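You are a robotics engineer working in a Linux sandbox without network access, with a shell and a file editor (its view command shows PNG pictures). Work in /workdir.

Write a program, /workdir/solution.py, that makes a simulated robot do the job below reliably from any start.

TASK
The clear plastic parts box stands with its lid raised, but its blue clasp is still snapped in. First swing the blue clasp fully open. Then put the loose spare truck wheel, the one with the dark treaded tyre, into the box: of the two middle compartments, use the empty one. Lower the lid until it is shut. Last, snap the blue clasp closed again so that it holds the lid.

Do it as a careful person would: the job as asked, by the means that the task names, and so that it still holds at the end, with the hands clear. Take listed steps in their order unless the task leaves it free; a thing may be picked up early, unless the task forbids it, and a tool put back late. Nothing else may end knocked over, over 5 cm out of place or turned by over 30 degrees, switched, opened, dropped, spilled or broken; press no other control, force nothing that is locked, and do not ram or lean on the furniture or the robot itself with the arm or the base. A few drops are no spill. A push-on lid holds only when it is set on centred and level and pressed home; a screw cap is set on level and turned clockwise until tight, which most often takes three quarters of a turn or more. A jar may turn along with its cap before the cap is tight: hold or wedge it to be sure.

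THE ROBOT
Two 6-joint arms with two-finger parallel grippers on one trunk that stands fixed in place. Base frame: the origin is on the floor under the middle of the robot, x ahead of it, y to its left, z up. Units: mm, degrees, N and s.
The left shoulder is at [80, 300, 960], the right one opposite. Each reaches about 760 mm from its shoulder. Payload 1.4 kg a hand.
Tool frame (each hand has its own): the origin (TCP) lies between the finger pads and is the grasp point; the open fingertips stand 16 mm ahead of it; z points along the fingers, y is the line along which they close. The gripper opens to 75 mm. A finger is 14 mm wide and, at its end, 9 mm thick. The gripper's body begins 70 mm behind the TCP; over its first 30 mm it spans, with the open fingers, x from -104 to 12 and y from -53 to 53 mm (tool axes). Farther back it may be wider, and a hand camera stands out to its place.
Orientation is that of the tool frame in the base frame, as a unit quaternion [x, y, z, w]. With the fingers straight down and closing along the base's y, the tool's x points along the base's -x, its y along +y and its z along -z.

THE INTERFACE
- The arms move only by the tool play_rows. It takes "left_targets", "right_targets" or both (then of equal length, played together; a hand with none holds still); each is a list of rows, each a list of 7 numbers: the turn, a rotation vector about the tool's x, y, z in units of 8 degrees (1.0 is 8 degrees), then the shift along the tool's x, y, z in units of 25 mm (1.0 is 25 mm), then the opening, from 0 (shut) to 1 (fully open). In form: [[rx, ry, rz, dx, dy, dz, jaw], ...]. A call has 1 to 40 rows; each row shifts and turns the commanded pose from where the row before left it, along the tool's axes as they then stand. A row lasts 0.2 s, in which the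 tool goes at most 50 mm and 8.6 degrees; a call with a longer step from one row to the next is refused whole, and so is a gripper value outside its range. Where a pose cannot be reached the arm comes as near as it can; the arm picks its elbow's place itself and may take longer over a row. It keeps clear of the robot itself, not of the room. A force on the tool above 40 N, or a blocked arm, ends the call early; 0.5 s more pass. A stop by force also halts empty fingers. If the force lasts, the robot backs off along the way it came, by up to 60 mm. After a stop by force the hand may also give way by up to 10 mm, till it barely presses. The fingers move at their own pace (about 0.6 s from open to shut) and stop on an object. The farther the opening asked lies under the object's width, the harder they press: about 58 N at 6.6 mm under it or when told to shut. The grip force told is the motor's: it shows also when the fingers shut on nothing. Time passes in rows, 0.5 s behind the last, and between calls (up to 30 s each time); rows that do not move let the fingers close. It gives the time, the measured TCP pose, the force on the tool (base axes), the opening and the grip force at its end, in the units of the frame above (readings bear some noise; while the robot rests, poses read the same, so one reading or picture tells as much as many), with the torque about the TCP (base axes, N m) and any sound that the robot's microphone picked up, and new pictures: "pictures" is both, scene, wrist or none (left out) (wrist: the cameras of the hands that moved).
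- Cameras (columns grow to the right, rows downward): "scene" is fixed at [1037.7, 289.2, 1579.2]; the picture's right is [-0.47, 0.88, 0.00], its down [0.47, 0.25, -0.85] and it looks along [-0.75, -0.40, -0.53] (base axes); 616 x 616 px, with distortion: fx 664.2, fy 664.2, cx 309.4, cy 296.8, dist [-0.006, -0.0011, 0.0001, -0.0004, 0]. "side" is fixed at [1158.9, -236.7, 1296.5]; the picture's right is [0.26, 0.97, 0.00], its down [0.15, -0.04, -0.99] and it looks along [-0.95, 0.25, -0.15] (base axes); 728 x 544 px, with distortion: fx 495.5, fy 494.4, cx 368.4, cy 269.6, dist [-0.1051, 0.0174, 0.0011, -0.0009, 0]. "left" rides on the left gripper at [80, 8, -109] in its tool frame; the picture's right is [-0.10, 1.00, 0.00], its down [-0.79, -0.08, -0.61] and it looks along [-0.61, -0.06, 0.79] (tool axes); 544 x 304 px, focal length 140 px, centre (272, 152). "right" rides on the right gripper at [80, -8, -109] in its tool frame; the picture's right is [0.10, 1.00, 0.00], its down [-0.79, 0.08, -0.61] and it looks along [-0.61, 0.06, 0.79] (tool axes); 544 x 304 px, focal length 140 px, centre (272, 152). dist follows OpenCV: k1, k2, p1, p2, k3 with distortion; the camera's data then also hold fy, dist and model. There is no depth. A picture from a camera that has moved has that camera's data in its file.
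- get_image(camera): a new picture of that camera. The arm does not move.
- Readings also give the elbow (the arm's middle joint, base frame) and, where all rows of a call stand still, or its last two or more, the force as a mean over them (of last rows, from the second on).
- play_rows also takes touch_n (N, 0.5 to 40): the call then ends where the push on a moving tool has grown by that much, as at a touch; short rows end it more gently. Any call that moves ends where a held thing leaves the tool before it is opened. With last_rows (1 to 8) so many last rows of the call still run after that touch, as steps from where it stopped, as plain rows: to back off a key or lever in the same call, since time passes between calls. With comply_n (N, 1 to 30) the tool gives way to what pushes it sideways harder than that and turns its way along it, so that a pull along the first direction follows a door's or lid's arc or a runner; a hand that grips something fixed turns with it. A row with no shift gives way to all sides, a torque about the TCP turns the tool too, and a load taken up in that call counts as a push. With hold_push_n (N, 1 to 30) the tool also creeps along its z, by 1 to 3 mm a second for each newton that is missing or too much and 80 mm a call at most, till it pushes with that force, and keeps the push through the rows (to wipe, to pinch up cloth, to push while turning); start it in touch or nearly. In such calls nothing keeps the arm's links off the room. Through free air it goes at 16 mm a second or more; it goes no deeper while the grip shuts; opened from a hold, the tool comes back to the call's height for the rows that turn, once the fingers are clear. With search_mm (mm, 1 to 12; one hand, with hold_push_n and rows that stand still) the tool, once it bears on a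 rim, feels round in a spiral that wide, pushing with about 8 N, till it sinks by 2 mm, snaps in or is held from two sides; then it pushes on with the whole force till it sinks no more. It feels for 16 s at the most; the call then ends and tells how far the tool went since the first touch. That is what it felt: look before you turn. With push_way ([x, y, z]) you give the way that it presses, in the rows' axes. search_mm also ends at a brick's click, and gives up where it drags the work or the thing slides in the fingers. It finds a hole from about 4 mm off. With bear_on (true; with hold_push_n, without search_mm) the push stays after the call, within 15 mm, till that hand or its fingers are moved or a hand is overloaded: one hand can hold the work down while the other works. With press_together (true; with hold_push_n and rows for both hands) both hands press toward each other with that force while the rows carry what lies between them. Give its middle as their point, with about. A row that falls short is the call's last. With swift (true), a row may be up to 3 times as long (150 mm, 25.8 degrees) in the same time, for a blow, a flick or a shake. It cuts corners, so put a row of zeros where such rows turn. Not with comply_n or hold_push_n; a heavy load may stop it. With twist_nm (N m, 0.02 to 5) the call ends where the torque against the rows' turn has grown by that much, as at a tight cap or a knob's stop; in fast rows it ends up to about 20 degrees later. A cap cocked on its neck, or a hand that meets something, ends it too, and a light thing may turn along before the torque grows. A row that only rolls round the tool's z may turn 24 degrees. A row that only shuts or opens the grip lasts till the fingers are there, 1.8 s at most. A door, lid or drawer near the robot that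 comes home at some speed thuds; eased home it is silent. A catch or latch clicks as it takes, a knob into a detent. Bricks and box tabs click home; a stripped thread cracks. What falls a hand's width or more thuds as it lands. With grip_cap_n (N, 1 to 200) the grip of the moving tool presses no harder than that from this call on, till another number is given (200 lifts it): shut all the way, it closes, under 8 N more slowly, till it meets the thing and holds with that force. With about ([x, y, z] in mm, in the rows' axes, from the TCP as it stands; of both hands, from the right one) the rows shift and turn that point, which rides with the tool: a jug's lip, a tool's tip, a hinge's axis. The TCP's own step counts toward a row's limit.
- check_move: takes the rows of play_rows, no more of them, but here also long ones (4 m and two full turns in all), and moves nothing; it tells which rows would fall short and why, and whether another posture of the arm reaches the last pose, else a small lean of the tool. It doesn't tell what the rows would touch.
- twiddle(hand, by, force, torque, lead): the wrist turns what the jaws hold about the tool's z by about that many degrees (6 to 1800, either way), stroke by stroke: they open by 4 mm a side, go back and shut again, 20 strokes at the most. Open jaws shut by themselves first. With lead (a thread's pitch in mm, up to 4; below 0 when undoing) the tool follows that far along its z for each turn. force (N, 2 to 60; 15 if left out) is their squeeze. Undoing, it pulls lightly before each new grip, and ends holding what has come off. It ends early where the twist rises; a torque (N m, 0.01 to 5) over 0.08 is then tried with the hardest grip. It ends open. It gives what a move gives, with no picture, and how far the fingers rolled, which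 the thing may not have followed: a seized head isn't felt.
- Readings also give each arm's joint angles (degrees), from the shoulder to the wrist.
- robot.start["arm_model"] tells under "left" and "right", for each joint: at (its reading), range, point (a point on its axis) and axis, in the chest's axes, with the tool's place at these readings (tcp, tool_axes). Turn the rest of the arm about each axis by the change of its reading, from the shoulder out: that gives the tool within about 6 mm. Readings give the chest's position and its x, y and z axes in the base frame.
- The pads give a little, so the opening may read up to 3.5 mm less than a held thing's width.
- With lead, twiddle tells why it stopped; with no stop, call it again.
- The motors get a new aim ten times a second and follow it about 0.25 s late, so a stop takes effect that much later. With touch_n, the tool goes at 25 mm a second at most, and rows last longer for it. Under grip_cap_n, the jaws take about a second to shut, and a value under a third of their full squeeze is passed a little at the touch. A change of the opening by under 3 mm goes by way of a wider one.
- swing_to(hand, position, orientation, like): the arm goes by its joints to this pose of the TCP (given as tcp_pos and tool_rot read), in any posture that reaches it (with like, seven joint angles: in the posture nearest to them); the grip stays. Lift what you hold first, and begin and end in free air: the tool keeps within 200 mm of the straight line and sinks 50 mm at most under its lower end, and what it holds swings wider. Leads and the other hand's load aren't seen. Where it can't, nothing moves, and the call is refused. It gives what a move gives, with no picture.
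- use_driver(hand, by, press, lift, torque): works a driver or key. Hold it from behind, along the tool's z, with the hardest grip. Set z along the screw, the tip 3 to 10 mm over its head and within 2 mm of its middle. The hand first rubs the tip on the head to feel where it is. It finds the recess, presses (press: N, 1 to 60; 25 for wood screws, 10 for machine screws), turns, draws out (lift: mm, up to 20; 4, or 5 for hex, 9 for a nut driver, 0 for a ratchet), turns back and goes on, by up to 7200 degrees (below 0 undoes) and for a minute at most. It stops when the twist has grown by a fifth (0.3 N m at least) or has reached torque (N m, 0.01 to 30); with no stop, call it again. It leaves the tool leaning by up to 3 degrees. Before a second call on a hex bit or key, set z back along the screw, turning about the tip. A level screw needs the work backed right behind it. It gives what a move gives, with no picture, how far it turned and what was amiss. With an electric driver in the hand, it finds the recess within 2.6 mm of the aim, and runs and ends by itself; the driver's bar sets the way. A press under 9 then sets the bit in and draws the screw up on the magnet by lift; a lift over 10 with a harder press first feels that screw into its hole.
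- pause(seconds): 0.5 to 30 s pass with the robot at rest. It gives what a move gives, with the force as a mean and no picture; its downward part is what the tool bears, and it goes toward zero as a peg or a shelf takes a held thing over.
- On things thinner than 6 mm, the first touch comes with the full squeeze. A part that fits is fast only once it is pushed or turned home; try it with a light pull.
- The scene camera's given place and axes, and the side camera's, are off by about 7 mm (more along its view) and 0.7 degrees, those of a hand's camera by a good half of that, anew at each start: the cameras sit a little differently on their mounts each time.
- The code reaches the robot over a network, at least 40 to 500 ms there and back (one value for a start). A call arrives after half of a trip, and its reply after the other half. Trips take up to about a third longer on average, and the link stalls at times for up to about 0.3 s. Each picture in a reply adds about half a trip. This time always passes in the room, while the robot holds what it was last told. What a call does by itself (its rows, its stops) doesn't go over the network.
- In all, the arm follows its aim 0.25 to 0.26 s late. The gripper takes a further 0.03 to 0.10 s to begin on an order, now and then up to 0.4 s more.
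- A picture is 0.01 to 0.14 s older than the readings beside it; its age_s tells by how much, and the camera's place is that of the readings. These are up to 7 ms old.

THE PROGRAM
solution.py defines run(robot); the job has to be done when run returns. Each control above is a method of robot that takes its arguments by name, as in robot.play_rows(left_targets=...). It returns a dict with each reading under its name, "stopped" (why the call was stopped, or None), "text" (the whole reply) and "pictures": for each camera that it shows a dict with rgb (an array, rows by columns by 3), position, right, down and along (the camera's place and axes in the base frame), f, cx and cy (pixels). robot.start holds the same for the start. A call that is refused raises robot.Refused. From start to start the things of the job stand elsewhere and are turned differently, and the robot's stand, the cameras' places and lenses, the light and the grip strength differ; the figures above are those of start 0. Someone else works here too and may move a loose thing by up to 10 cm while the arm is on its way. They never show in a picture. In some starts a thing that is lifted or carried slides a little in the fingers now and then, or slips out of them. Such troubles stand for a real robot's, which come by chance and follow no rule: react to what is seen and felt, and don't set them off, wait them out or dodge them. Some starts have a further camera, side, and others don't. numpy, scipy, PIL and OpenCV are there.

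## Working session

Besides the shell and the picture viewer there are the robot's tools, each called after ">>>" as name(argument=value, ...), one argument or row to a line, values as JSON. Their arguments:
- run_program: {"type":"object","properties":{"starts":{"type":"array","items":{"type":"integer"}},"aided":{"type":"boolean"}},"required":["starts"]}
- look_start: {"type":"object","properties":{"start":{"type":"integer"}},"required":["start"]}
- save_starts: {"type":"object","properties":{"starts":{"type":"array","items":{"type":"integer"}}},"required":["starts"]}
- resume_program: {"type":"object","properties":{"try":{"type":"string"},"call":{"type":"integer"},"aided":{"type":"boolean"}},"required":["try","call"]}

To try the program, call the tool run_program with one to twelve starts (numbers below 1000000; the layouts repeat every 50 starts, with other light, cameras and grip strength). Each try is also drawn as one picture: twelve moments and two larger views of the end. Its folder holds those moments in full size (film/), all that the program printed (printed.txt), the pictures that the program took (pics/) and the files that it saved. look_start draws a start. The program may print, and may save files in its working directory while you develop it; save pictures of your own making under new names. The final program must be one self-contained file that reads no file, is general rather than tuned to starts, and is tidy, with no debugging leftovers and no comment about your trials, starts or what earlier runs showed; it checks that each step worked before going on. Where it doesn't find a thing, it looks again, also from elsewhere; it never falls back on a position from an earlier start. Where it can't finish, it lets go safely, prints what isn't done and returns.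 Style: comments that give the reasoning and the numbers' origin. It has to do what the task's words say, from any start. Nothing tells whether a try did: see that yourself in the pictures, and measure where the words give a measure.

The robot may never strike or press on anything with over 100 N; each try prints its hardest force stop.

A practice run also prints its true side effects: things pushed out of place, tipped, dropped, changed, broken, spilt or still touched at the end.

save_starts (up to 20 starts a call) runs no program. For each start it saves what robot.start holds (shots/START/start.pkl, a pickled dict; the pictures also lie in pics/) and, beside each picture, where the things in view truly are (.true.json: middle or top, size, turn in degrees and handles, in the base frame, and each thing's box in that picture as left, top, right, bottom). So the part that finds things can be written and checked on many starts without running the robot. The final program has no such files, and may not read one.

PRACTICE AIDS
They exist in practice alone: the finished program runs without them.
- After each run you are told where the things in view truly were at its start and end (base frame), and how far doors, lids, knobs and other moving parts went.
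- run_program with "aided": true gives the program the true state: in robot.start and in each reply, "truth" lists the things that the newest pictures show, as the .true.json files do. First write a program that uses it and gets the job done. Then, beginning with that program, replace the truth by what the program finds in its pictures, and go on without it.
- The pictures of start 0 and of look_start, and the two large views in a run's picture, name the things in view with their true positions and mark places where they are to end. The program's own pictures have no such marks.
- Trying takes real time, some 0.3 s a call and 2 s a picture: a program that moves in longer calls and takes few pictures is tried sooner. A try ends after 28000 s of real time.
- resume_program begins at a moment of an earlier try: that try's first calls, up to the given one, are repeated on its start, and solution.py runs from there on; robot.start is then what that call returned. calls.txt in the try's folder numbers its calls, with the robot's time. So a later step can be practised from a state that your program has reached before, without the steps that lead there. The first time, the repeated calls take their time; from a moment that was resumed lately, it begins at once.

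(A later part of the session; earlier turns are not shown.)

View /tmp/m3.png

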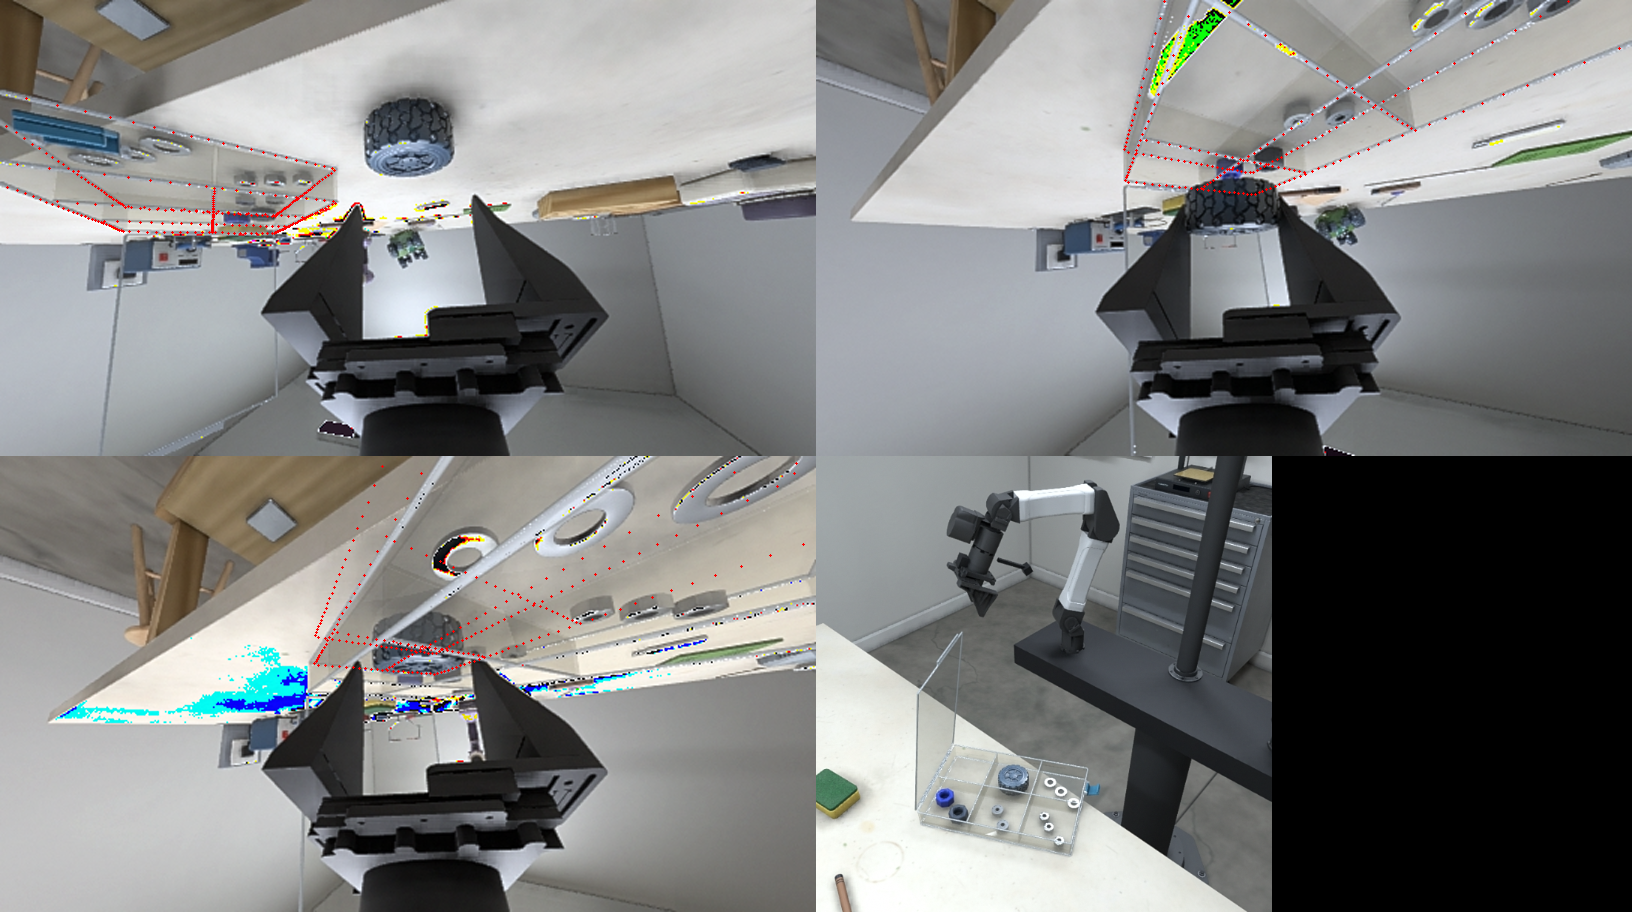

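```bash
cd /workdir; ls; wc -l dev/p*.py; cat mk2.sh; cat dev/p7_job.py
```

```text
__pycache__
dev
mk.sh
mk2.sh
pics
runs
shots
solution.py
start0
tmp
tools_ov.py
  155 dev/p1_geom.py
  188 dev/p2_view.py
   20 dev/p3_fing.py
  270 dev/p4_arm.py
  161 dev/p4_arm_old.py
  166 dev/p5_find.py
  149 dev/p6_plan.py
  611 dev/p7_job.py
 1720 total
#!/bin/bash
# ./mk2.sh = with dev hook ; ./mk2.sh final = without
cd /workdir; H=dev/hook2.py; [ "$1" = final ] && H=
cat dev/p1_geom.py dev/p2_view.py dev/p3_fing.py dev/p5_find.py dev/p4_arm.py dev/p6_plan.py dev/p7_job.py $H > solution.py; python3 -m py_compile solution.py
# ----------------------------------------------------------------- the job

# Where the right hand comes and goes, in the box frame: on the robot's side,
# clear of the raised lid, with the box in view.
GATE = pose((0, 190, 170), hand_axes(-95, 40))
# Where the left hand waits, short of the bench; the right one waits opposite.
PARK = np.array([280, 430, 1030])
# Beyond this pitch the hand's camera would dip below the bench at the clasp.
STEEPEST = 56


class Job:
    """The four steps. Each first looks how things stand, so it can be taken up again after a mishap."""

    def __init__(self, robot):
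        self.robot = robot
        self.belief = Belief()
        self.left, self.right = self.arms = [Arm(robot, side, self.belief) for side in SIDES]
        self.working = list(self.arms)
        self.sights = []
        self.lid = None
        self.compartment = None
        self.retrying = False

    def attempt(self, name, step):
        """Do a step. After a mishap, take the hands away, find the box afresh and try again."""
        for count in range(5):
            self.retrying = count > 0
            try:
                if not self.sights:
                    self.find_box()
                step()
                return True
            except Failed as mishap:
                print(f'Trying to {name}: {mishap}.')
                self.clear_hands()
                self.sights = []
        return False

    # -- places

    def in_box(self, arm):
        return inv(self.belief.box) @ arm.pose

    def reaches(self, arm, tools, spare):
        """Whether the arm reaches poses given in the box frame, with some mm of stretch to spare."""
        goals = (arm.chain.outward(self.belief.box @ tool, spare) for tool in tools)
        return all(not arm.chain.too_far(goal) and arm.solve(goal)[1] > JOINT_MARGIN for goal in goals)

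    def bearing(self, arm, point):
        """The heading, in the box frame, from an arm's shoulder to a point."""
        return heading(point - apply(inv(self.belief.box), arm.chain.base))

    def park(self, arm):
        """Up and out to the arm's own side, out of the other arm's and the cameras' way."""
        if arm not in self.working:
            return
        if self.belief.box is None:
            # Up and straight back first: the hand may stand right beside the raised lid.
            raised = pose((0, 0, 60)) @ arm.pose
            arm.follow([raised, pose((PARK[0] - raised[0, 3], 0, 0)) @ raised])
        else:
            u, v, z = self.in_box(arm)[:3, 3]
            if z < CARRY_Z:
                arm.nudge((0, 0, CARRY_Z + 10 - z))
            if arm is self.right and np.hypot(u, v) < 400 and v < 170:
                arm.travel(self.belief.box @ GATE)
        arm.travel(pose(PARK * (1, arm.sign, 1), hand_axes(30 * arm.sign, 25)), OPEN_JAW)
        self.working.remove(arm)

    def call(self, arm):
        """Make this arm the one that works."""
        self.park(self.left if arm is self.right else self.right)
        if arm not in self.working:
            self.working.append(arm)

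    def clear_hands(self):
        """Loosen whatever grip there is and park, as far as the arms can."""
        for arm in list(self.working):
            with suppress(Failed):
                arm.grip(min(arm.opening + 8, OPEN_JAW))
                self.park(arm)

    # -- looking

    def fixed_views(self):
        for arm in self.arms:
            self.park(arm)
        names = [name for name in ('scene', 'side') if name in self.robot.start['pictures']]
        return [View(self.robot.get_image(camera=name)['pictures'][name]) for name in names]

    def sight(self, arm, view):
        """A view paired with the box's pose in it."""
        return view, inv(arm.camera) @ self.belief.box

    def glance(self, arm):
        """A hand's picture, which also brings the belief up to date if enough of the box shows."""
        view = arm.view()
        self.belief.observe(arm, view, (1.5, 12))
        return view

    def look(self, arm, tool=None):
        """Locate the box from a pose in its frame, or from where the hand is.

        The hand looks again if it turns out to be well off that pose. If glints
        or the fingers hide too much, it looks from higher up and from nearer
        to the robot; both ways lead away from box and lid.
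        """
        goal, asides = tool, [(0, 0, 25), (0, 30, 10)]
        for _ in range(5):
            if goal is not None:
                arm.travel(self.belief.box @ goal)
            view, before = arm.view(), self.in_box(arm)
            # The box is light: a touch shifts it by some mm, and someone may have moved it by 10 cm.
            if self.belief.observe(arm, view, (1.5, 12, 45)):
                if tool is None or np.linalg.norm((self.in_box(arm) - before)[:3, 3]) < 15:
                    return view
            elif asides:
                goal = pose(asides.pop(0)) @ (before if tool is None else tool)
            else:
                break
        raise Failed(f'the {arm.side} hand does not see the box')

    def find_box(self):
        """Find the box afresh with the fixed cameras or, failing them, with a hand's."""
        finds = [(view, *search_box(view)) for view in self.fixed_views()]
        for arm in self.arms:
            if max(share for *_, share in finds) < 0.5:
                self.call(arm)
                arm.travel(pose((330, 170 * arm.sign, 1120), hand_axes(-25 * arm.sign, 45)))
                view = arm.view()
                finds.append((view, *search_box(view)))
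        view, box, share = max(finds, key=lambda find: find[2])
        if share < 0.5:
            raise Failed('the box is not to be seen')
        self.belief.restart(view.pose @ box)
        self.sights = [(view, box) for view, box, share in finds if share >= 0.5]

    # -- the clasp

    def clasp_lean(self):
        """The least pitch at which the left arm reaches the clasp. Under 20 the fingers' slope meets the rim."""
        for spare, pitch in grid(SPARES, range(20, 42, 3)):
            if self.reaches(self.left, (holding((153, 50, 31), 180, pitch, TIP), self.over_clasp(pitch)), spare):
                return pitch
        raise Failed('the clasp is out of reach')

    @staticmethod
    def over_clasp(pitch):
        """A pose from which the camera, 130 mm or more over the bench, shows both the clasp and all the rims."""
        return pose((185, 50, 84 + 0.85 * pitch), hand_axes(180, pitch))

    def look_at_clasp(self, pitch, expected):
        """The clasp's angle, and the sight in which it was found."""
        sight = self.sight(self.left, self.look(self.left, self.over_clasp(pitch)))
        angle, match = clasp_angle(*sight, expected)
        if match < 0.45:
            raise Failed('the clasp is not to be made out')
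        return angle, sight

    def lean_over_clasp(self, pitch):
        """Learn the arm's error with the hand leaning as it will in the next move."""
        self.left.travel(self.belief.box @ self.over_clasp(pitch))
        self.glance(self.left)

    def swing_clasp(self, angle, by, pitch, height):
        """Pinch the clasp's sides, `height` mm up its plate, and turn the hand about its pivot.

        A pinch passes on a torque alone, so the loose box stays put. Beyond the
        clasp's stop the hand turns about its fingertips, and the pads slip.
        Gives the angle to which the clasp was led.
        """
        arm, box = self.left, self.belief.box
        pinch = box @ holding(apply(clasp_pose(angle), (7, 0, height)), 180, pitch, TIP)
        arm.follow([pinch @ pose((0, 0, -25))], 15, jaw=CLASP_WIDTH + 20)
        arm.follow([pinch @ pose((0, 0, -4))], 6)
        arm.settle(pinch)
        # The snap needs the firmer hold.
        arm.grip(0, 15 if angle < 15 else 8, 6)
        held = abs(arm.opening - CLASP_WIDTH) < 5
        if held:
            # The aim keeps its lead over the soft joints; only the true fingertips go round the pivot.
            goals, free = [arm.aim @ arm.error], min(by, CLASP_OPEN - angle)
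            lead = pose(goals[0][:3, 3] - arm.pose[:3, 3])
            for centre, degrees in ((PIVOT, free), (apply(clasp_pose(CLASP_OPEN), (7, 0, height)), by - free)):
                axis, start = lead @ box @ pose(centre), goals[-1]
                goals += [axis @ pose(rotation=turn('y', a)) @ inv(axis) @ start
                          for a in np.linspace(0, degrees, int(np.ceil(abs(degrees) / 3.5)) + 1)[1:]]
            arm.follow(goals[1:])
        arm.grip(CLASP_WIDTH + 20)
        arm.nudge(-25 * arm.pose[:3, 2])
        arm.follow([pose((0, 0, 30)) @ arm.pose], 15, jaw=OPEN_JAW)
        self.belief.doubt(3)
        return angle + by * held

    def open_clasp(self):
        self.call(self.left)
        lean, led_to = self.clasp_lean(), 0
        for _ in range(8):
            angle, sight = self.look_at_clasp(lean, min(led_to, CLASP_OPEN))
            # Near the stop the picture reads up to 8 degrees low, so a stroke beyond the stop makes sure.
            if led_to >= CLASP_OPEN + 6 and angle >= CLASP_OPEN - 10:
                self.sights.append(sight)
                return
            led_to = self.swing_clasp(angle, min(STEEPEST - lean, CLASP_OPEN + 10 - angle), lean, 10)
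        raise Failed('the clasp does not open')

    def push_clasp(self, angle):
        """Push the plate home with the shut fingertips; the lid's lip leaves no room for a pinch there.

        At a pitch of 48 the fingers' slope stands upright. The tips follow the
        plate's arc, so that they do not rub, and stop at the click. True if it came.
        """
        arm, pitch = self.left, 48

        def against(angle, gap):
            point = apply(clasp_pose(angle), (8.8, 0, 14)) + (gap, 0, 0)
            return self.belief.box @ holding(point, 180, pitch, TIP_CORNER)

        self.lean_over_clasp(pitch)
        arm.follow([pose((0, 0, 25)) @ against(angle, 22)], 15, jaw=0)
        arm.follow([against(angle, 14)], 8)
        arm.settle(against(angle, 14), 2)
        arm.heard = ''
        # The last steps aim up to 5 mm too deep, for what error the pose may still have.
        for step in [(angle, 6), *((a, a / 15) for a in np.arange(angle - 6, 3, -7)), (0, 0), (0, -2.5), (0, -5)]:
            arm.settle(against(*step), 1, 3, 2)
            if 'click' in arm.heard:
                break
        arm.nudge(self.belief.box[:3, :3] @ (25, 0, 15))
        arm.follow([pose((0, 0, 20)) @ arm.pose], 15, jaw=OPEN_JAW)
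        self.belief.doubt(3)
        return 'click' in arm.heard

    def snap_clasp(self):
        self.call(self.left)
        lean, expected, pushes, clicked = self.clasp_lean(), CLASP_OPEN, 0, False
        for _ in range(7):
            angle, sight = self.look_at_clasp(lean, expected)
            if self.lid_in([sight]):
                raise Failed('the lid is not shut')
            # The snap pulls the clasp in from 8 degrees, so it rests either at 0 or well outside.
            if angle <= 6 and clicked or angle <= 4 and pushes > 1:
                return
            if angle > 46:
                # Only from about 40 degrees on do the fingertips get under the plate.
                by = min(angle - 38, STEEPEST - lean)
                self.lean_over_clasp(lean + by)
                expected = self.swing_clasp(angle, -by, lean + by, 17)
            else:
                clicked, pushes = self.push_clasp(angle), pushes + 1
                expected = 0 if clicked else angle
        raise Failed('the clasp does not snap in')

    # -- the wheel

    def way_in(self, arm, point, pitch, spare):
        """The heading nearest to the arm's own plane at which it can hold the wheel at a point, or None."""
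        for yaw in self.bearing(arm, point) + np.array([0, 15, -15, 30, -30, 45, -45, 60, -60, 75, -75]):
            tools = holding(point, yaw, pitch), holding((*point[:2], CARRY_Z + 6), yaw, pitch)
            if self.reaches(arm, tools, spare) and closing_clearance(tools, OPEN_JAW, self.lid).min() > 3:
                return yaw
        return None

    def ways_down(self, spare, steepest):
        """Arm, pitch, heading and point for setting the wheel into its compartment, the best way first."""
        ways = []
        for arm in self.arms:
            for swerve, pitch in grid(np.arange(-45, 46, 15), np.arange(10, steepest + 1, 5)):
                yaw = self.bearing(arm, self.compartment) + swerve
                tools = [holding((*self.compartment[:2], z), yaw, pitch) for z in (20, CARRY_Z + 6)]
                if self.reaches(arm, tools, spare):
                    cost, point = release_point(self.compartment, yaw, pitch, GRASP, self.lid)
                    # A steep hand close to the arm's own plane is the surest.
                    ways.append((cost + 0.15 * pitch + 0.03 * abs(swerve), arm, pitch, yaw, point))
        return [way for cost, *way in sorted(ways, key=lambda way: way[0]) if cost < 50]

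    def first_carry(self, wheel, ways, spare):
        """The first of the ways that can also begin at the wheel, with the heading there; or None."""
        starts = {}
        for arm, pitch, yaw, point in ways:
            if (arm, pitch) not in starts:
                starts[arm, pitch] = self.way_in(arm, wheel, pitch, spare)
            start = starts[arm, pitch]
            if start is not None and yaw is not None:
                ends = holding((*wheel[:2], CARRY_Z), start, pitch), holding((*point[:2], CARRY_Z), yaw, pitch)
                if clearance(between(*ends, 20, 10), OPEN_JAW, self.lid).min() > 10:
                    return arm, pitch, start, yaw, point
        return None

    def plan_carry(self, wheel):
        """Arm, pitch, heading at the wheel, and heading and point where it is set down.

        The pitch is the same at both ends, so the wheel stays level. If no arm
        reaches both the wheel and the compartment, one arm first puts it in
        front of the box for the other. None if there is no way.
        """
        # A wheel whose middle is nearer to the box than its radius cannot lie flat on the bench.
        if (abs(wheel[:2]) < np.add((RIM_U, RIM_V), WHEEL_RADIUS - 3)).all():
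            return None
        # At a pitch of 50 the camera only just clears the bench, so that comes late.
        for spare, steepest in zip(np.repeat(SPARES, (1, 2, 1)), (45, 45, 50, 50)):
            ways = self.ways_down(spare, steepest)
< truncated lines 330-341 >
...eel's middle, in the box frame, from the fixed cameras or, failing them, from the left hand's."""
        bench = grid(np.arange(330, 850, 6), np.arange(-450, 600, 6), [self.belief.box[2, 3] + WHEEL_HALF])
        places = apply(inv(self.belief.box), bench)
        finds = [search_wheel(view, inv(self.belief.box) @ view.pose, places) for view in self.fixed_views()]
        for point in ((250, -60, 190), (100, 0, 190)):
            if max(score for _, score in finds) < 0.55:
                self.call(self.left)
                view = self.look(self.left, pose(point, hand_axes(200, 45)))
                finds.append(search_wheel(view, inv(self.belief.box) @ self.left.camera, places))
        place, score = max(finds, key=lambda find: find[1])
        # A wheel that has fallen onto its tread shows little of its face; a closer look then follows.
        if score < (0.3 if self.retrying else 0.5):
            raise Failed('the wheel is not to be seen')
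        return place

    def wheel_near(self, arm, view, guess):
        """The wheel's middle as a hand sees it, within the 10 cm and a bit by which it may have been moved."""
        camera, steps = inv(self.belief.box) @ arm.camera, np.arange(-125, 126, 5)
        places = grid(steps + guess[0], steps + guess[1], [WHEEL_HALF])
        places[:, 2] += FLOOR_Z * (abs(places[:, :2]) < (RIM_U, RIM_V)).all(1)
        place, score = search_wheel(view, camera, places)
        wheel, share = fit_wheel([self.sight(arm, view)], pose(place), (10, 10, 10, 2, 2, 0.1))
        if score < 0.35 or share < 0.35:
            raise Failed('the wheel is not where it was')
        return wheel[:3, 3]

    def is_stowed(self, wheel):
        """Whether the wheel lies within its compartment and below the rims, give or take 4 mm."""
        inside = (abs(wheel - self.compartment)[:2] < COMPARTMENT_SIZE / 2 - WHEEL_RADIUS + 4).all()
        return inside and wheel[2] + WHEEL_HALF < RIM_Z + 2

    @staticmethod
    def has_wheel(arm, width=2 * WHEEL_RADIUS):
        """The pads give by 1.5 mm. A grip off the middle reads less; one that takes in a wall, 2.4 mm more."""
        return width - 9 < arm.opening < width + 0.5

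    def hover(self, arm, wheel, yaw, pitch):
        """Close in on the wheel in two looks. Gives its middle, and whether the open jaws stand right above it."""
        arm.travel(self.belief.box @ holding((*wheel[:2], CARRY_Z + 6), yaw, pitch), OPEN_JAW)
        seen = self.wheel_near(arm, self.glance(arm), wheel)
        if np.linalg.norm(seen - wheel) > 15:
            return seen, False
        # The fingertips are then 20 mm over the wheel and 10 over the rims.
        arm.follow([self.belief.box @ holding(seen + (0, 0, 38), yaw, pitch)], 15)
        wheel = self.wheel_near(arm, self.glance(arm), seen)
        return wheel, np.linalg.norm(wheel - seen) < 15

    def take_wheel(self, arm, grasp, width=2 * WHEEL_RADIUS):
        self.lower(arm, grasp)
        # 35 N hold a toy wheel many times over, without squashing its tyre.
        arm.grip(0, 35, 6)
        if not self.has_wheel(arm, width):
            raise Failed('the fingers missed the wheel')

    def carry(self, arm, wheel, start, pitch, yaw, point):
        """Pick the wheel up and set it down at the point; after a mishap, back where it was."""
        grasp = self.belief.box @ holding(wheel, start, pitch)
        arm.settle(pose((0, 0, 2 * WHEEL_HALF + 2)) @ grasp, 1.5, 3)
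        self.take_wheel(arm, grasp)
        raised = pose((0, 0, CARRY_Z - wheel[2])) @ grasp
        try:
            arm.follow([raised], 10)
            self.set_down(arm, yaw, pitch, point)
        except Failed:
            if self.has_wheel(arm):
                # Back higher up, since the wheel may have slid down in the fingers.
                raised = pose((0, 0, FALLEN_Z - CARRY_Z)) @ raised
                arm.nudge((0, 0, raised[2, 3] - arm.pose[2, 3]))
                arm.follow([raised], 15)
                self.lower(arm, pose((0, 0, 3)) @ grasp)
            raise
        arm.grip(RELEASE_JAW)
        arm.nudge((0, 0, 30), 6)
        arm.follow([self.belief.box @ holding((*point[:2], CARRY_Z + 6), yaw, pitch)], 12, jaw=OPEN_JAW)
        self.belief.doubt(3)

    @staticmethod
    def lower(arm, goal):
        """Straight down to a goal. The last 5 mm go by the readings, as the soft joints may sink that much."""
        arm.nudge((0, 0, goal[2, 3] + 5 - arm.pose[2, 3]), 5)
        arm.settle(goal, 1.5, 3)

    def set_down(self, arm, yaw, pitch, point):
        """Bring the held wheel to a point, allowing for how it has come to sit in the fingers."""
        arm.follow([self.belief.box @ holding((*point[:2], CARRY_Z), yaw, pitch)], 18)
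        into_box = abs(point[0]) < RIM_U
        view = self.look(arm) if into_box else self.glance(arm)
        level = inv(holding((0, 0, 0), 0, pitch))
        wheel, share = fit_wheel([(view, inv(arm.mount))], level, (6, 1.5, 6, 4, 8, 0.1))
        spot = wheel[:3, 3] if share > 0.5 else GRASP
        if into_box:
            point = release_point(self.compartment, yaw, pitch, spot, self.lid)[1]
        above = self.belief.box @ holding((*point[:2], CARRY_Z - 10), yaw, pitch, spot)
        arm.follow([pose((0, 0, 6)) @ above], 12)
        arm.settle(above, 1.5, 4)
        if not self.has_wheel(arm):
            raise Failed('the wheel slipped out')
        self.lower(arm, self.belief.box @ holding(point, yaw, pitch, spot))

    def bring(self, arm):
        """Call an arm to the box, where it learns its own error and the bench's height."""
        if arm not in self.working:
            self.call(arm)
            self.look(arm, GATE if arm is self.right else self.over_clasp(35))

    def cheapest(self, arm, options, spare):
        """Of pairs of a cost and a pose in the box frame, the cheapest that the arm can come down to; or None."""
        return next(((cost, tool) for cost, tool in sorted(options, key=lambda option: option[0])
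                     if self.reaches(arm, (tool, at_height(tool, FALLEN_Z)), spare)), None)

    def inspect(self, place):
        """The pose of a wheel that may have fallen any way, by all cameras together; None if they disagree."""
        self.find_box()
        for pitch in range(15, 61, 5):
            for arm in self.arms:
                tool = holding((*place[:2], FALLEN_Z), self.bearing(arm, place), pitch)
                if self.reaches(arm, [tool], SPARES[1]):
                    self.bring(arm)
                    arm.travel(self.belief.box @ tool)
                    wheel, share = fit_fallen_wheel([*self.sights, self.sight(arm, self.glance(arm))], place)
                    # Walls and dark parts beside the wheel may hide half of its outlines.
                    return wheel if share > 0.45 else None
        raise Failed('the wheel is out of reach')

    def plan_retrieval(self, wheel):
        """An arm, its grasp of a fallen wheel, and its pose when it lays the wheel on the bench."""
        for spare in SPARES:
            plans = []
            for arm in self.arms:
                grasp = self.cheapest(arm, fallen_grasps(wheel, self.bearing(arm, wheel[:3, 3]), self.lid), spare)
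                if grasp is None:
                    continue
                cost, tool = grasp
                ways = [layings(inv(tool) @ wheel, relay, self.bearing(arm, relay), self.lid) for relay in RELAYS]
                laid = self.cheapest(arm, sum(ways, []), spare)
                if laid is not None:
                    plans.append((cost, arm, tool, laid[1]))
            if plans:
                return min(plans, key=lambda plan: plan[0])[1:]
        raise Failed('there is no way to take the fallen wheel')

    def retrieve(self, wheel):
        """Lift a fallen wheel and lay it on the bench, as level as the hand can turn it. Gives its middle."""
        arm, grasp, laid = self.plan_retrieval(wheel)
        self.bring(arm)
        arm.travel(self.belief.box @ at_height(grasp, FALLEN_Z))
        self.glance(arm)
        above = pose((0, 0, 25)) @ self.belief.box @ grasp
        arm.follow([above], 10, jaw=FALLEN_JAW)
        arm.settle(above, 1.2, 4)
        self.take_wheel(arm, self.belief.box @ grasp, 2 * (WHEEL_HALF if stands(wheel) else WHEEL_RADIUS))
        arm.follow([self.belief.box @ at_height(tool, FALLEN_Z) for tool in (grasp, laid)], 12)
        self.glance(arm)
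        self.lower(arm, self.belief.box @ laid)
        arm.grip(OPEN_JAW)
        # Back along the fingers first: one of them may be under the wheel.
        arm.nudge(-35 * arm.pose[:3, 2], 5)
        arm.follow([self.belief.box @ at_height(laid, FALLEN_Z)], 12)
        self.belief.doubt(3)
        return np.r_[apply(laid, GRASP)[:2], WHEEL_HALF]

    def recover(self, place):
        """The middle of a wheel that may have fallen any way, once it lies stowed or ready to be carried."""
        wheel = self.inspect(place)
        if wheel is None:
            # On the open bench the close looks before the grasp can still tell whether it lies flat.
            if self.plan_carry(place):
                return place
            raise Failed('the wheel is not to be made out')
        middle = wheel[:3, 3]
        # A flat wheel's fit leans by up to 5 degrees; this allows for 8.
        if self.is_stowed(middle) or wheel[2, 2] > 0.99 and self.plan_carry(middle):
            return middle
        return self.retrieve(wheel)

    def stow_wheel(self):
        self.lid = self.lid_in(self.sights, LID_UP) or self.raised_lid()
        if not self.lid:
            raise Failed('the lid is not up')
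        if self.compartment is None:
            self.compartment = min(COMPARTMENTS, key=lambda c: sum(clutter(*sight, c) for sight in self.sights))
        wheel = self.find_wheel()
        if self.retrying:
            wheel = self.recover(wheel)
        for _ in range(10):
            if self.is_stowed(wheel):
                return
            plan = self.plan_carry(wheel)
            if plan is None:
                wheel = self.recover(wheel)
                continue
            arm, pitch, start, yaw, point = plan
            if arm not in self.working:
                # What the arm learns at the box may change the plan.
                self.bring(arm)
                continue
            wheel, ready = self.hover(arm, wheel, start, pitch)
            if ready:
                self.carry(arm, wheel, start, pitch, yaw, point)
                wheel = self.wheel_near(arm, self.glance(arm), point)
        raise Failed('the wheel does not get into its compartment')

    # -- the lid

    @staticmethod
    def lid_in(sights, low=LID_AJAR):
        """The lid's angle in these sights; 0 if no edge of it shows above the angle `low`."""
        angle, evidence = lid_angle(sights, low, 1)
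        # An edge of the lid mostly makes 150 px or more; lines seen through the clear box make up to 60.
        return angle if evidence > 90 else 0.0

    def raised_lid(self):
        """The lid's angle as the right hand sees it from beside its top; 0 if it is not up.

        The clear lid may all but vanish in the fixed cameras, but edge-on it is one long line.
        """
        arm = self.right
        self.call(arm)
        self.look(arm, GATE)
        arm.travel(self.belief.box @ astride(85, 80), OPEN_JAW)
        # A degree of error in the hand's roll puts the line's end 2.5 px off.
        angle, evidence = lid_angle([self.sight(arm, arm.view())], LID_UP, 2.5)
        # The lid then makes 110 px or more, and other lines up to 40.
        return angle if evidence > 70 else 0.0

    def fork_lid(self):
        """Take the raised lid's side edge loosely between the right hand's fingers."""
        arm, box = self.right, self.belief.box
        try:
            arm.follow([box @ astride(self.lid, 50), box @ astride(self.lid)], 10)
            arm.settle(box @ astride(self.lid), 2, 3)
            arm.grip(FORK_JAW)
        except Failed:
            self.leave_raised_lid()
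            raise

    def leave_raised_lid(self):
        self.right.grip(OPEN_JAW)
        self.right.nudge(-80 * self.right.pose[:3, 2])

    def lead_lid(self, start, end):
        """Move the fork along the lid's arc, in steps of 2.5 degrees."""
        angles = np.linspace(start, end, int(abs(end - start) / 2.5) + 2)
        self.right.follow([self.belief.box @ fork(angle) for angle in angles], 12)

    def ease_lid_down(self, top):
        """Let the lid ride down on the lower finger; a firm grip would drag the light box after the arm's errors."""
        arm = self.right
        try:
            for start, end in ((top - 3, 40), (40, 14)):
                self.lead_lid(start, end)
                self.belief.doubt(3)
                self.glance(arm)
            arm.follow([self.belief.box @ wedge(13, 16)], 4)
            arm.settle(self.belief.box @ wedge(13, 14), 1.5, 3, 3)
        except Failed:
            # Below 70 degrees the lid would fall, so it goes back up before the hand lets go.
            here = self.in_box(arm)[:3, 3]
            self.lead_lid(min(np.arange(6, top), key=lambda a: np.linalg.norm(fork(a)[:3, 3] - here)), top - 3)
            self.leave_raised_lid()
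            raise
        self.glance(arm)
        # The lid is flush with the wall, so the finger has to leave before it is shut: the lid slides
        # down the tip and drops the last 7 mm. A touch of the rim would drag the box along, and the
        # slanting tip, 9 mm thick, reaches 7 mm lower; this way keeps it 4 mm clear.
        arm.heard = ''
        try:
            for depth, height in ((10, 12), (7, 11), (4, 9.5), (1, 7.5), (-2, 7), (-6, 7), (-10, 7)):
                if not arm.heard:
                    arm.settle(self.belief.box @ wedge(depth, height), 1.2, 2, 2)
        finally:
            arm.nudge(self.belief.box[:3, :3] @ (0, 8, 8), 3)
            arm.nudge(self.belief.box[:3, :3] @ (0, 22, 10))
            self.belief.doubt(3)

    def lower_lid(self):
        arm = self.right
        self.lid = self.raised_lid() or self.lid_in(self.sights, LID_UP)
        if self.lid:
            self.fork_lid()
            self.ease_lid_down(self.lid)
            # The lid lands with a sound. If none came, it may not have come along.
            if not arm.heard and self.raised_lid():
                raise Failed('the lid is still up')
        self.lid = self.lid_in([self.sight(arm, self.look(arm, pose((70, 125, 110), hand_axes(-90, 35))))])
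        if self.lid:
            raise Failed(f'the lid stands at {self.lid:.0f} degrees')


def run(robot):
    job = Job(robot)
    steps = [('open the clasp', job.open_clasp), ('put the wheel into its compartment', job.stow_wheel),
             ('shut the lid', job.lower_lid), ('snap the clasp closed', job.snap_clasp)]
    while steps and job.attempt(*steps[0]):
        steps.pop(0)
    job.clear_hands()
    print('Not done: ' + '; '.join(name for name, _ in steps) + '.' if steps else 'Done.')
```

```bash
cd /workdir; cat dev/p1_geom.py dev/p6_plan.py
```

```text
"""Open the parts box's clasp, stow the spare wheel, lower the lid, snap the clasp shut.

Units are mm and degrees. Poses are 4x4 matrices.

Box frame: origin on the bench under the middle of the box, u along the box
from the hinge to the clasp, v across it toward the clasp's side, z up.

The arms' readings are several mm and degrees off, more than a 22 mm clasp
allows. So each hand finds its own true pose by fitting the box's wireframe
in its camera, and every fine move is a correction of what that fit shows.
"""
from contextlib import suppress

import cv2
import numpy as np
from scipy.ndimage import map_coordinates
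from scipy.optimize import least_squares
from scipy.spatial.transform import Rotation

# The box is 285 x 180 x 36 mm. These are the middle lines of its 2.4 mm rims.
RIM_U, RIM_V, RIM_Z, FOOT_Z = 141.3, 88.8, 35.0, 1.1
DIVIDER_U, DIVIDER_Z = 47.5, 34.3
FLOOR_Z = 3.5
HINGE = np.array([-144.0, 0.0, 37.0])
LID_LENGTH = 286.5
# Below the first angle the lid's edges are one with the rims; below the second it falls shut by itself.
LID_AJAR, LID_UP, LID_STOP = 2.5, 60.0, 105.0
# The two middle compartments: their middles on the floor, and their inner size.
COMPARTMENTS = np.array([(0, 44.4, FLOOR_Z), (0, -44.4, FLOOR_Z)])
COMPARTMENT_SIZE = np.array([92.6, 86.4])
# The clasp is 22 mm wide and swings out by 70 degrees. Its parts, as ranges of
# u and z about its pivot when it is shut: the plate, the hook and the foot.
PIVOT = np.array([146.7, 50.0, 22.0])
CLASP_WIDTH, CLASP_OPEN = 22.0, 70.0
CLASP_PARTS = [((5.8, 8.8), (-3, 22)), ((1.8, 8.8), (19, 22)), ((-2, 8.8), (-3, 3))]
# The wheel is 61 mm across and 27 mm thick.
WHEEL_RADIUS, WHEEL_HALF = 30.5, 13.5

rng = np.random.default_rng(0)


class Failed(Exception):
    """A step could not be brought about."""


# ---------------------------------------------------------------- geometry

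def pose(position=(0, 0, 0), rotation=np.eye(3)):
    T = np.eye(4)
    T[:3, :3], T[:3, 3] = rotation, position
    return T


def turn(axis, degrees):
    return Rotation.from_euler(axis, degrees, degrees=True).as_matrix()


def inv(T):
    return pose(-T[:3, :3].T @ T[:3, 3], T[:3, :3].T)


def apply(T, points):
    """Points moved by one pose, or by each of a stack of poses."""
    points = np.asarray(points, float)
    if T.ndim == 2:
        return points @ T[:3, :3].T + T[:3, 3]
    return points @ T[:, :3, :3].transpose(0, 2, 1) + T[:, None, :3, 3]


def motion(steps):
    """Poses from rows of [shift, rotation vector]."""
    steps = np.asarray(steps, float)
    T = np.zeros(steps.shape[:-1] + (4, 4))
    T[..., :3, :3] = Rotation.from_rotvec(steps[..., 3:], degrees=True).as_matrix()
    T[..., :3, 3], T[..., 3, 3] = steps[..., :3], 1
    return T


def step_of(T):
    return np.r_[T[:3, 3], Rotation.from_matrix(T[:3, :3]).as_rotvec(degrees=True)]


def unit(vectors):
    return vectors / np.maximum(np.linalg.norm(vectors, axis=-1, keepdims=True), 1e-9)


def heading(vector):
    return np.degrees(np.arctan2(vector[1], vector[0]))


def wrap(degrees):
    return (degrees + 180) % 360 - 180


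def ramp(values, low, high):
    return np.clip((values - low) / (high - low), 0, 1)


def grid(*axes):
    return np.stack(np.meshgrid(*axes, indexing='ij'), -1).reshape(-1, len(axes))


def batched(rate, items):
    """rate(items), 500 at a time to keep the arrays small."""
    return np.concatenate([rate(items[first:first + 500]) for first in range(0, len(items), 500)])


def circle(angles):
    return np.stack([np.cos(angles), np.sin(angles), 0 * angles], -1)


class Wires:
    """Straight edges, sampled as points that each stand for a short stretch."""

    def __init__(self, edges, spacing=12.0):
        self.edges = np.array(edges, float)
        points, stretches = [], []
        for a, b in self.edges:
            n = max(2, int(np.linalg.norm(b - a) / spacing))
            points.append(a + (b - a) * (np.arange(n)[:, None] + 0.5) / n)
            stretches.append(np.tile((b - a) / n, (n, 1)))
        self.points, self.stretches = np.vstack(points), np.vstack(stretches)


def tray_edges():
    U, V = RIM_U, RIM_V
    edges = [[(-U, 0, DIVIDER_Z), (U, 0, DIVIDER_Z)]]
    edges += [[(u, -V, DIVIDER_Z), (u, V, DIVIDER_Z)] for u in (-DIVIDER_U, DIVIDER_U)]
    for z in (FOOT_Z, RIM_Z):
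        edges += [[(u, -V, z), (u, V, z)] for u in (-U, U)]
        edges += [[(-U, v, z), (U, v, z)] for v in (-V, V)]
    return edges


def lid_pose(angle):
    """The lid's frame: origin on the hinge, x along the lid, z out of its top."""
    return pose(HINGE, turn('y', -angle))


def clasp_pose(angle):
    return pose(PIVOT, turn('y', angle))


def lid_edges(angle):
    V, L = RIM_V, LID_LENGTH
    corners = apply(lid_pose(angle), [(20, V, 0), (L, V, 0), (L, -V, 0), (20, -V, 0)])
    return [corners[i:i + 2] for i in range(3)]


TRAY = Wires(tray_edges())
# Rings on the tyre's hull; its shoulders are rounded off by 3 mm.
TYRE = np.vstack([circle(np.radians(np.arange(0, 360, 5.0))) * radius + (0, 0, side * z)
                  for radius, z in ((WHEEL_RADIUS, 9), (WHEEL_RADIUS - 3, WHEEL_HALF)) for side in (-1, 1)])


# ---------------------------------------------------------------- planning

# In tool axes: the middle of the fingertips, their corner on the side away
# from the camera, and the spot between the pads that meets the tyre.
TIP, TIP_CORNER, GRASP = np.array([(1, 0, 14.0), (-5, 0, 14.5), (1, 0, 10.5)])
CAMERA, CAMERA_RADIUS = np.array([80.0, 0, -109]), 24.0
# The jaws let the wheel go 3 mm a side wider than it is.
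RELEASE_JAW = 2 * WHEEL_RADIUS + 6
# Room for 4 mm of error a side, yet narrow enough for a compartment's diagonal.
FALLEN_JAW = 2 * WHEEL_RADIUS + 8
# Free bench in front of the box, as far in from the edge as both arms reach: the wheel's middle, 2 mm up.
RELAYS = np.array([(200, v, WHEEL_HALF + 2) for v in (-85, -70, -55)])
# The wheel's middle while it is carried: its underside is then 26 mm over the rims.
CARRY_Z = 76.0
# The same for a wheel that may be tilted, and the height at which the fingers pass over one on the rims.
FALLEN_Z = 102.0
# Wide enough for the lid to lie loose between the fingers when they dip most.
FORK_JAW = 28.0
# Degrees kept from the joints' limits, since the readings are that much off.
JOINT_MARGIN = 3
# The mm of stretch that an arm is to keep in reserve: enough for all errors if it can be had, else less.
SPARES = (25, 15, 5)


def holding(point, yaw, pitch, spot=GRASP):
    """The tool's pose that puts a spot of the fingers on a point."""
    return pose(point, hand_axes(yaw, pitch)) @ pose(-spot)


def at_height(tool, z):
    """The pose moved up or down till the spot between the pads is at z."""
    return pose((0, 0, z - apply(tool, GRASP)[2])) @ tool


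def hand_points(jaw):
    """The fingers' outer edges and the front of the gripper's body, in tool axes."""
    edges = [[(7, 3, 14.5), (7, 9, -9.5)], [(7, 9, -9.5), (9, 24, -55)], [(-5, 2, 14.5), (-55, 3, -40)]]
    finger = np.vstack([Wires(edges, 5.0).points, np.array(edges)[:, 0]]) + (0, jaw / 2, 0)
    return np.vstack([finger, finger * (1, -1, 1), grid((-104, -45, 12), (-53, 0, 53), (-70, -100))])


def clearance(tools, jaw, lid):
    """For tool poses in the box frame: the least gap from the hand to walls, clasp, lid and bench."""
    points = apply(np.array(tools), np.vstack([hand_points(jaw), CAMERA]))

    def gap(points, low, high):
        return np.linalg.norm(np.maximum(np.maximum(low - points, points - high), 0), axis=-1)

    gaps = [gap(points, np.minimum(*edge) - (1.2, 1.2, 36), np.maximum(*edge) + 1.2)
            for edge in tray_edges() if edge[0][2] > FOOT_Z]
    gaps.append(gap(points, PIVOT - (4, 11, 8), PIVOT + (24, 11, 22)))
    gaps.append(gap(apply(inv(lid_pose(lid)), points), np.array([0, -90, -2]), (295, 90, 2)))
    gaps = np.minimum(np.min(gaps, 0), points[..., 2] + 1)
    gaps[:, -1] -= CAMERA_RADIUS
    return gaps.min(1)


def closing_clearance(tools, jaw, lid):
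    """The least gap while the jaws close on the wheel; 0 if a wall would get between finger and tyre."""
    # Steps of 2 mm a side cannot skip a 2.4 mm wall.
    return np.min([clearance(tools, width, lid) for width in np.arange(jaw, 2 * WHEEL_RADIUS - 5, -4)], 0)


def release_point(compartment, yaw, pitch, spot, lid):
    """The cost of letting the wheel go into a compartment with the hand held so, and the best point for it.

    Wheel and fingers should both stay 7 mm from the walls, and must stay 5.
    Where that is not to be had low down, the wheel is let go a little higher.
    """
    offsets = grid(np.arange(-10, 11, 2.5), np.arange(-7.5, 8, 2.5), np.arange(4, 23, 3.0))
    points = compartment + offsets + (0, 0, WHEEL_HALF)
    room = (COMPARTMENT_SIZE / 2 - WHEEL_RADIUS - abs(offsets[:, :2])).min(1)
    tools = motion(np.c_[points, 0 * points]) @ holding((0, 0, 0), yaw, pitch, spot)
    gaps = np.minimum(clearance(tools, RELEASE_JAW, lid), room)
    costs = offsets[:, 2] - 4 * np.minimum(gaps, 7) + 100 * (gaps < 5)
    return costs.min(), points[costs.argmin()]


def hand_turns(bearing):
    """All kinds of tool axes that point down or away from an arm's shoulder, and how far each is from the plainest."""
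    angles = grid(np.arange(-60, 61, 15), np.arange(0, 46, 5), np.arange(-90, 91, 10))
    axes = [pose(rotation=hand_axes(bearing + swerve, pitch, roll)) for swerve, pitch, roll in angles]
    return np.array(axes), abs(angles) @ (0.01, 0.03, 0.01)


def stands(wheel):
    """Whether a wheel is more than 60 degrees off flat."""
    return wheel[2, 2] < 0.5


def fallen_grasps(wheel, bearing, lid):
    """Costs and poses of the grasps of a fallen wheel that touch nothing else."""
    turns, costs = hand_turns(bearing)
    axial = abs(turns[:, :3, 1] @ wheel[:3, 2])
    if stands(wheel):
        # Across the faces, high up, where no wall is near. The pads turn it by up to 20 degrees.
        way, offsets, fitting = unit((0, 0, 1) - wheel[2, 2] * wheel[:3, 2]), (15, 18), axial > 0.94
        costs = costs + 40 * (1 - axial)
    else:
        # Across a level diameter, within 9 degrees. Between walls only the upper half of the tread may be free.
        way, offsets, fitting = wheel[:3, 2], (0, 3, 6, 9), np.maximum(axial, abs(turns[:, 2, 1])) < 0.15
    grasps = []
    for offset in offsets if fitting.any() else ():
        tools = pose(wheel[:3, 3] + offset * way) @ turns[fitting] @ pose(-GRASP)
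        gaps = closing_clearance(tools, FALLEN_JAW, lid)
        grasps += zip((costs[fitting] + 0.4 * offset - np.minimum(gaps, 5))[gaps > 0], tools[gaps > 0])
    return grasps


def layings(held, point, bearing, lid):
    """Costs and tool poses for laying down a wheel whose pose in the tool is `held`; let go, it tips flat."""
    turns, costs = hand_turns(bearing)
    tools = turns @ pose(-held[:3, 3])
    tilts = np.arccos(abs(turns[:, 2, :3] @ held[:3, 2]).clip(0, 1))
    tools[:, :3, 3] += point
    tools[:, 2, 3] += WHEEL_RADIUS * np.sin(tilts) + WHEEL_HALF * (np.cos(tilts) - 1)
    # A wheel 61 by 27 tips back onto its face from up to 66 degrees.
    good = (tilts < np.radians(55)) & (batched(lambda some: clearance(some, OPEN_JAW, lid), tools) > 4)
    return list(zip((costs + 5 * tilts)[good], tools[good]))


def lower_tip_at(point, yaw, slant):
    """The tool's pose with the jaws one above the other, dipping by `slant`, and the lower one's tip at a point."""
    return pose(point, hand_axes(yaw, 90 - slant, -90)) @ pose((0, -FORK_JAW / 2, -15))


def fork(angle):
    """The tool's pose, in the box frame, with the lid's side edge lying on the lower finger.

    At the top the fingers lie flat along the lid, which the wrist reaches best,
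    and their tips are 24 mm in from the edge. Lower down they dip toward the
    box by up to 40 degrees, to keep the hand off the bench, and are 17 mm in.
    """
    slant = np.interp(angle, (18, 50, 80), (40, 15, 0))
    depth = np.interp(angle, (18, 50), (17, 24))
    tip = (255, 90 - depth, -1.2 - depth * np.tan(np.radians(slant)))
    return lid_pose(angle) @ lower_tip_at(tip, np.interp(angle, (35, 75), (-90, -105)), slant)


def astride(angle, short=0):
    """The pose with the raised lid midway between the open fingers, or `short` mm before that."""
    return fork(angle) @ pose((0, 12, -short))


def wedge(depth, height):
    """The end of the fork's way: the lower tip `depth` mm in from the side wall and `height` over the rim."""
    return lower_tip_at((111, 90 - depth, 36 + height), -90, 40)
```

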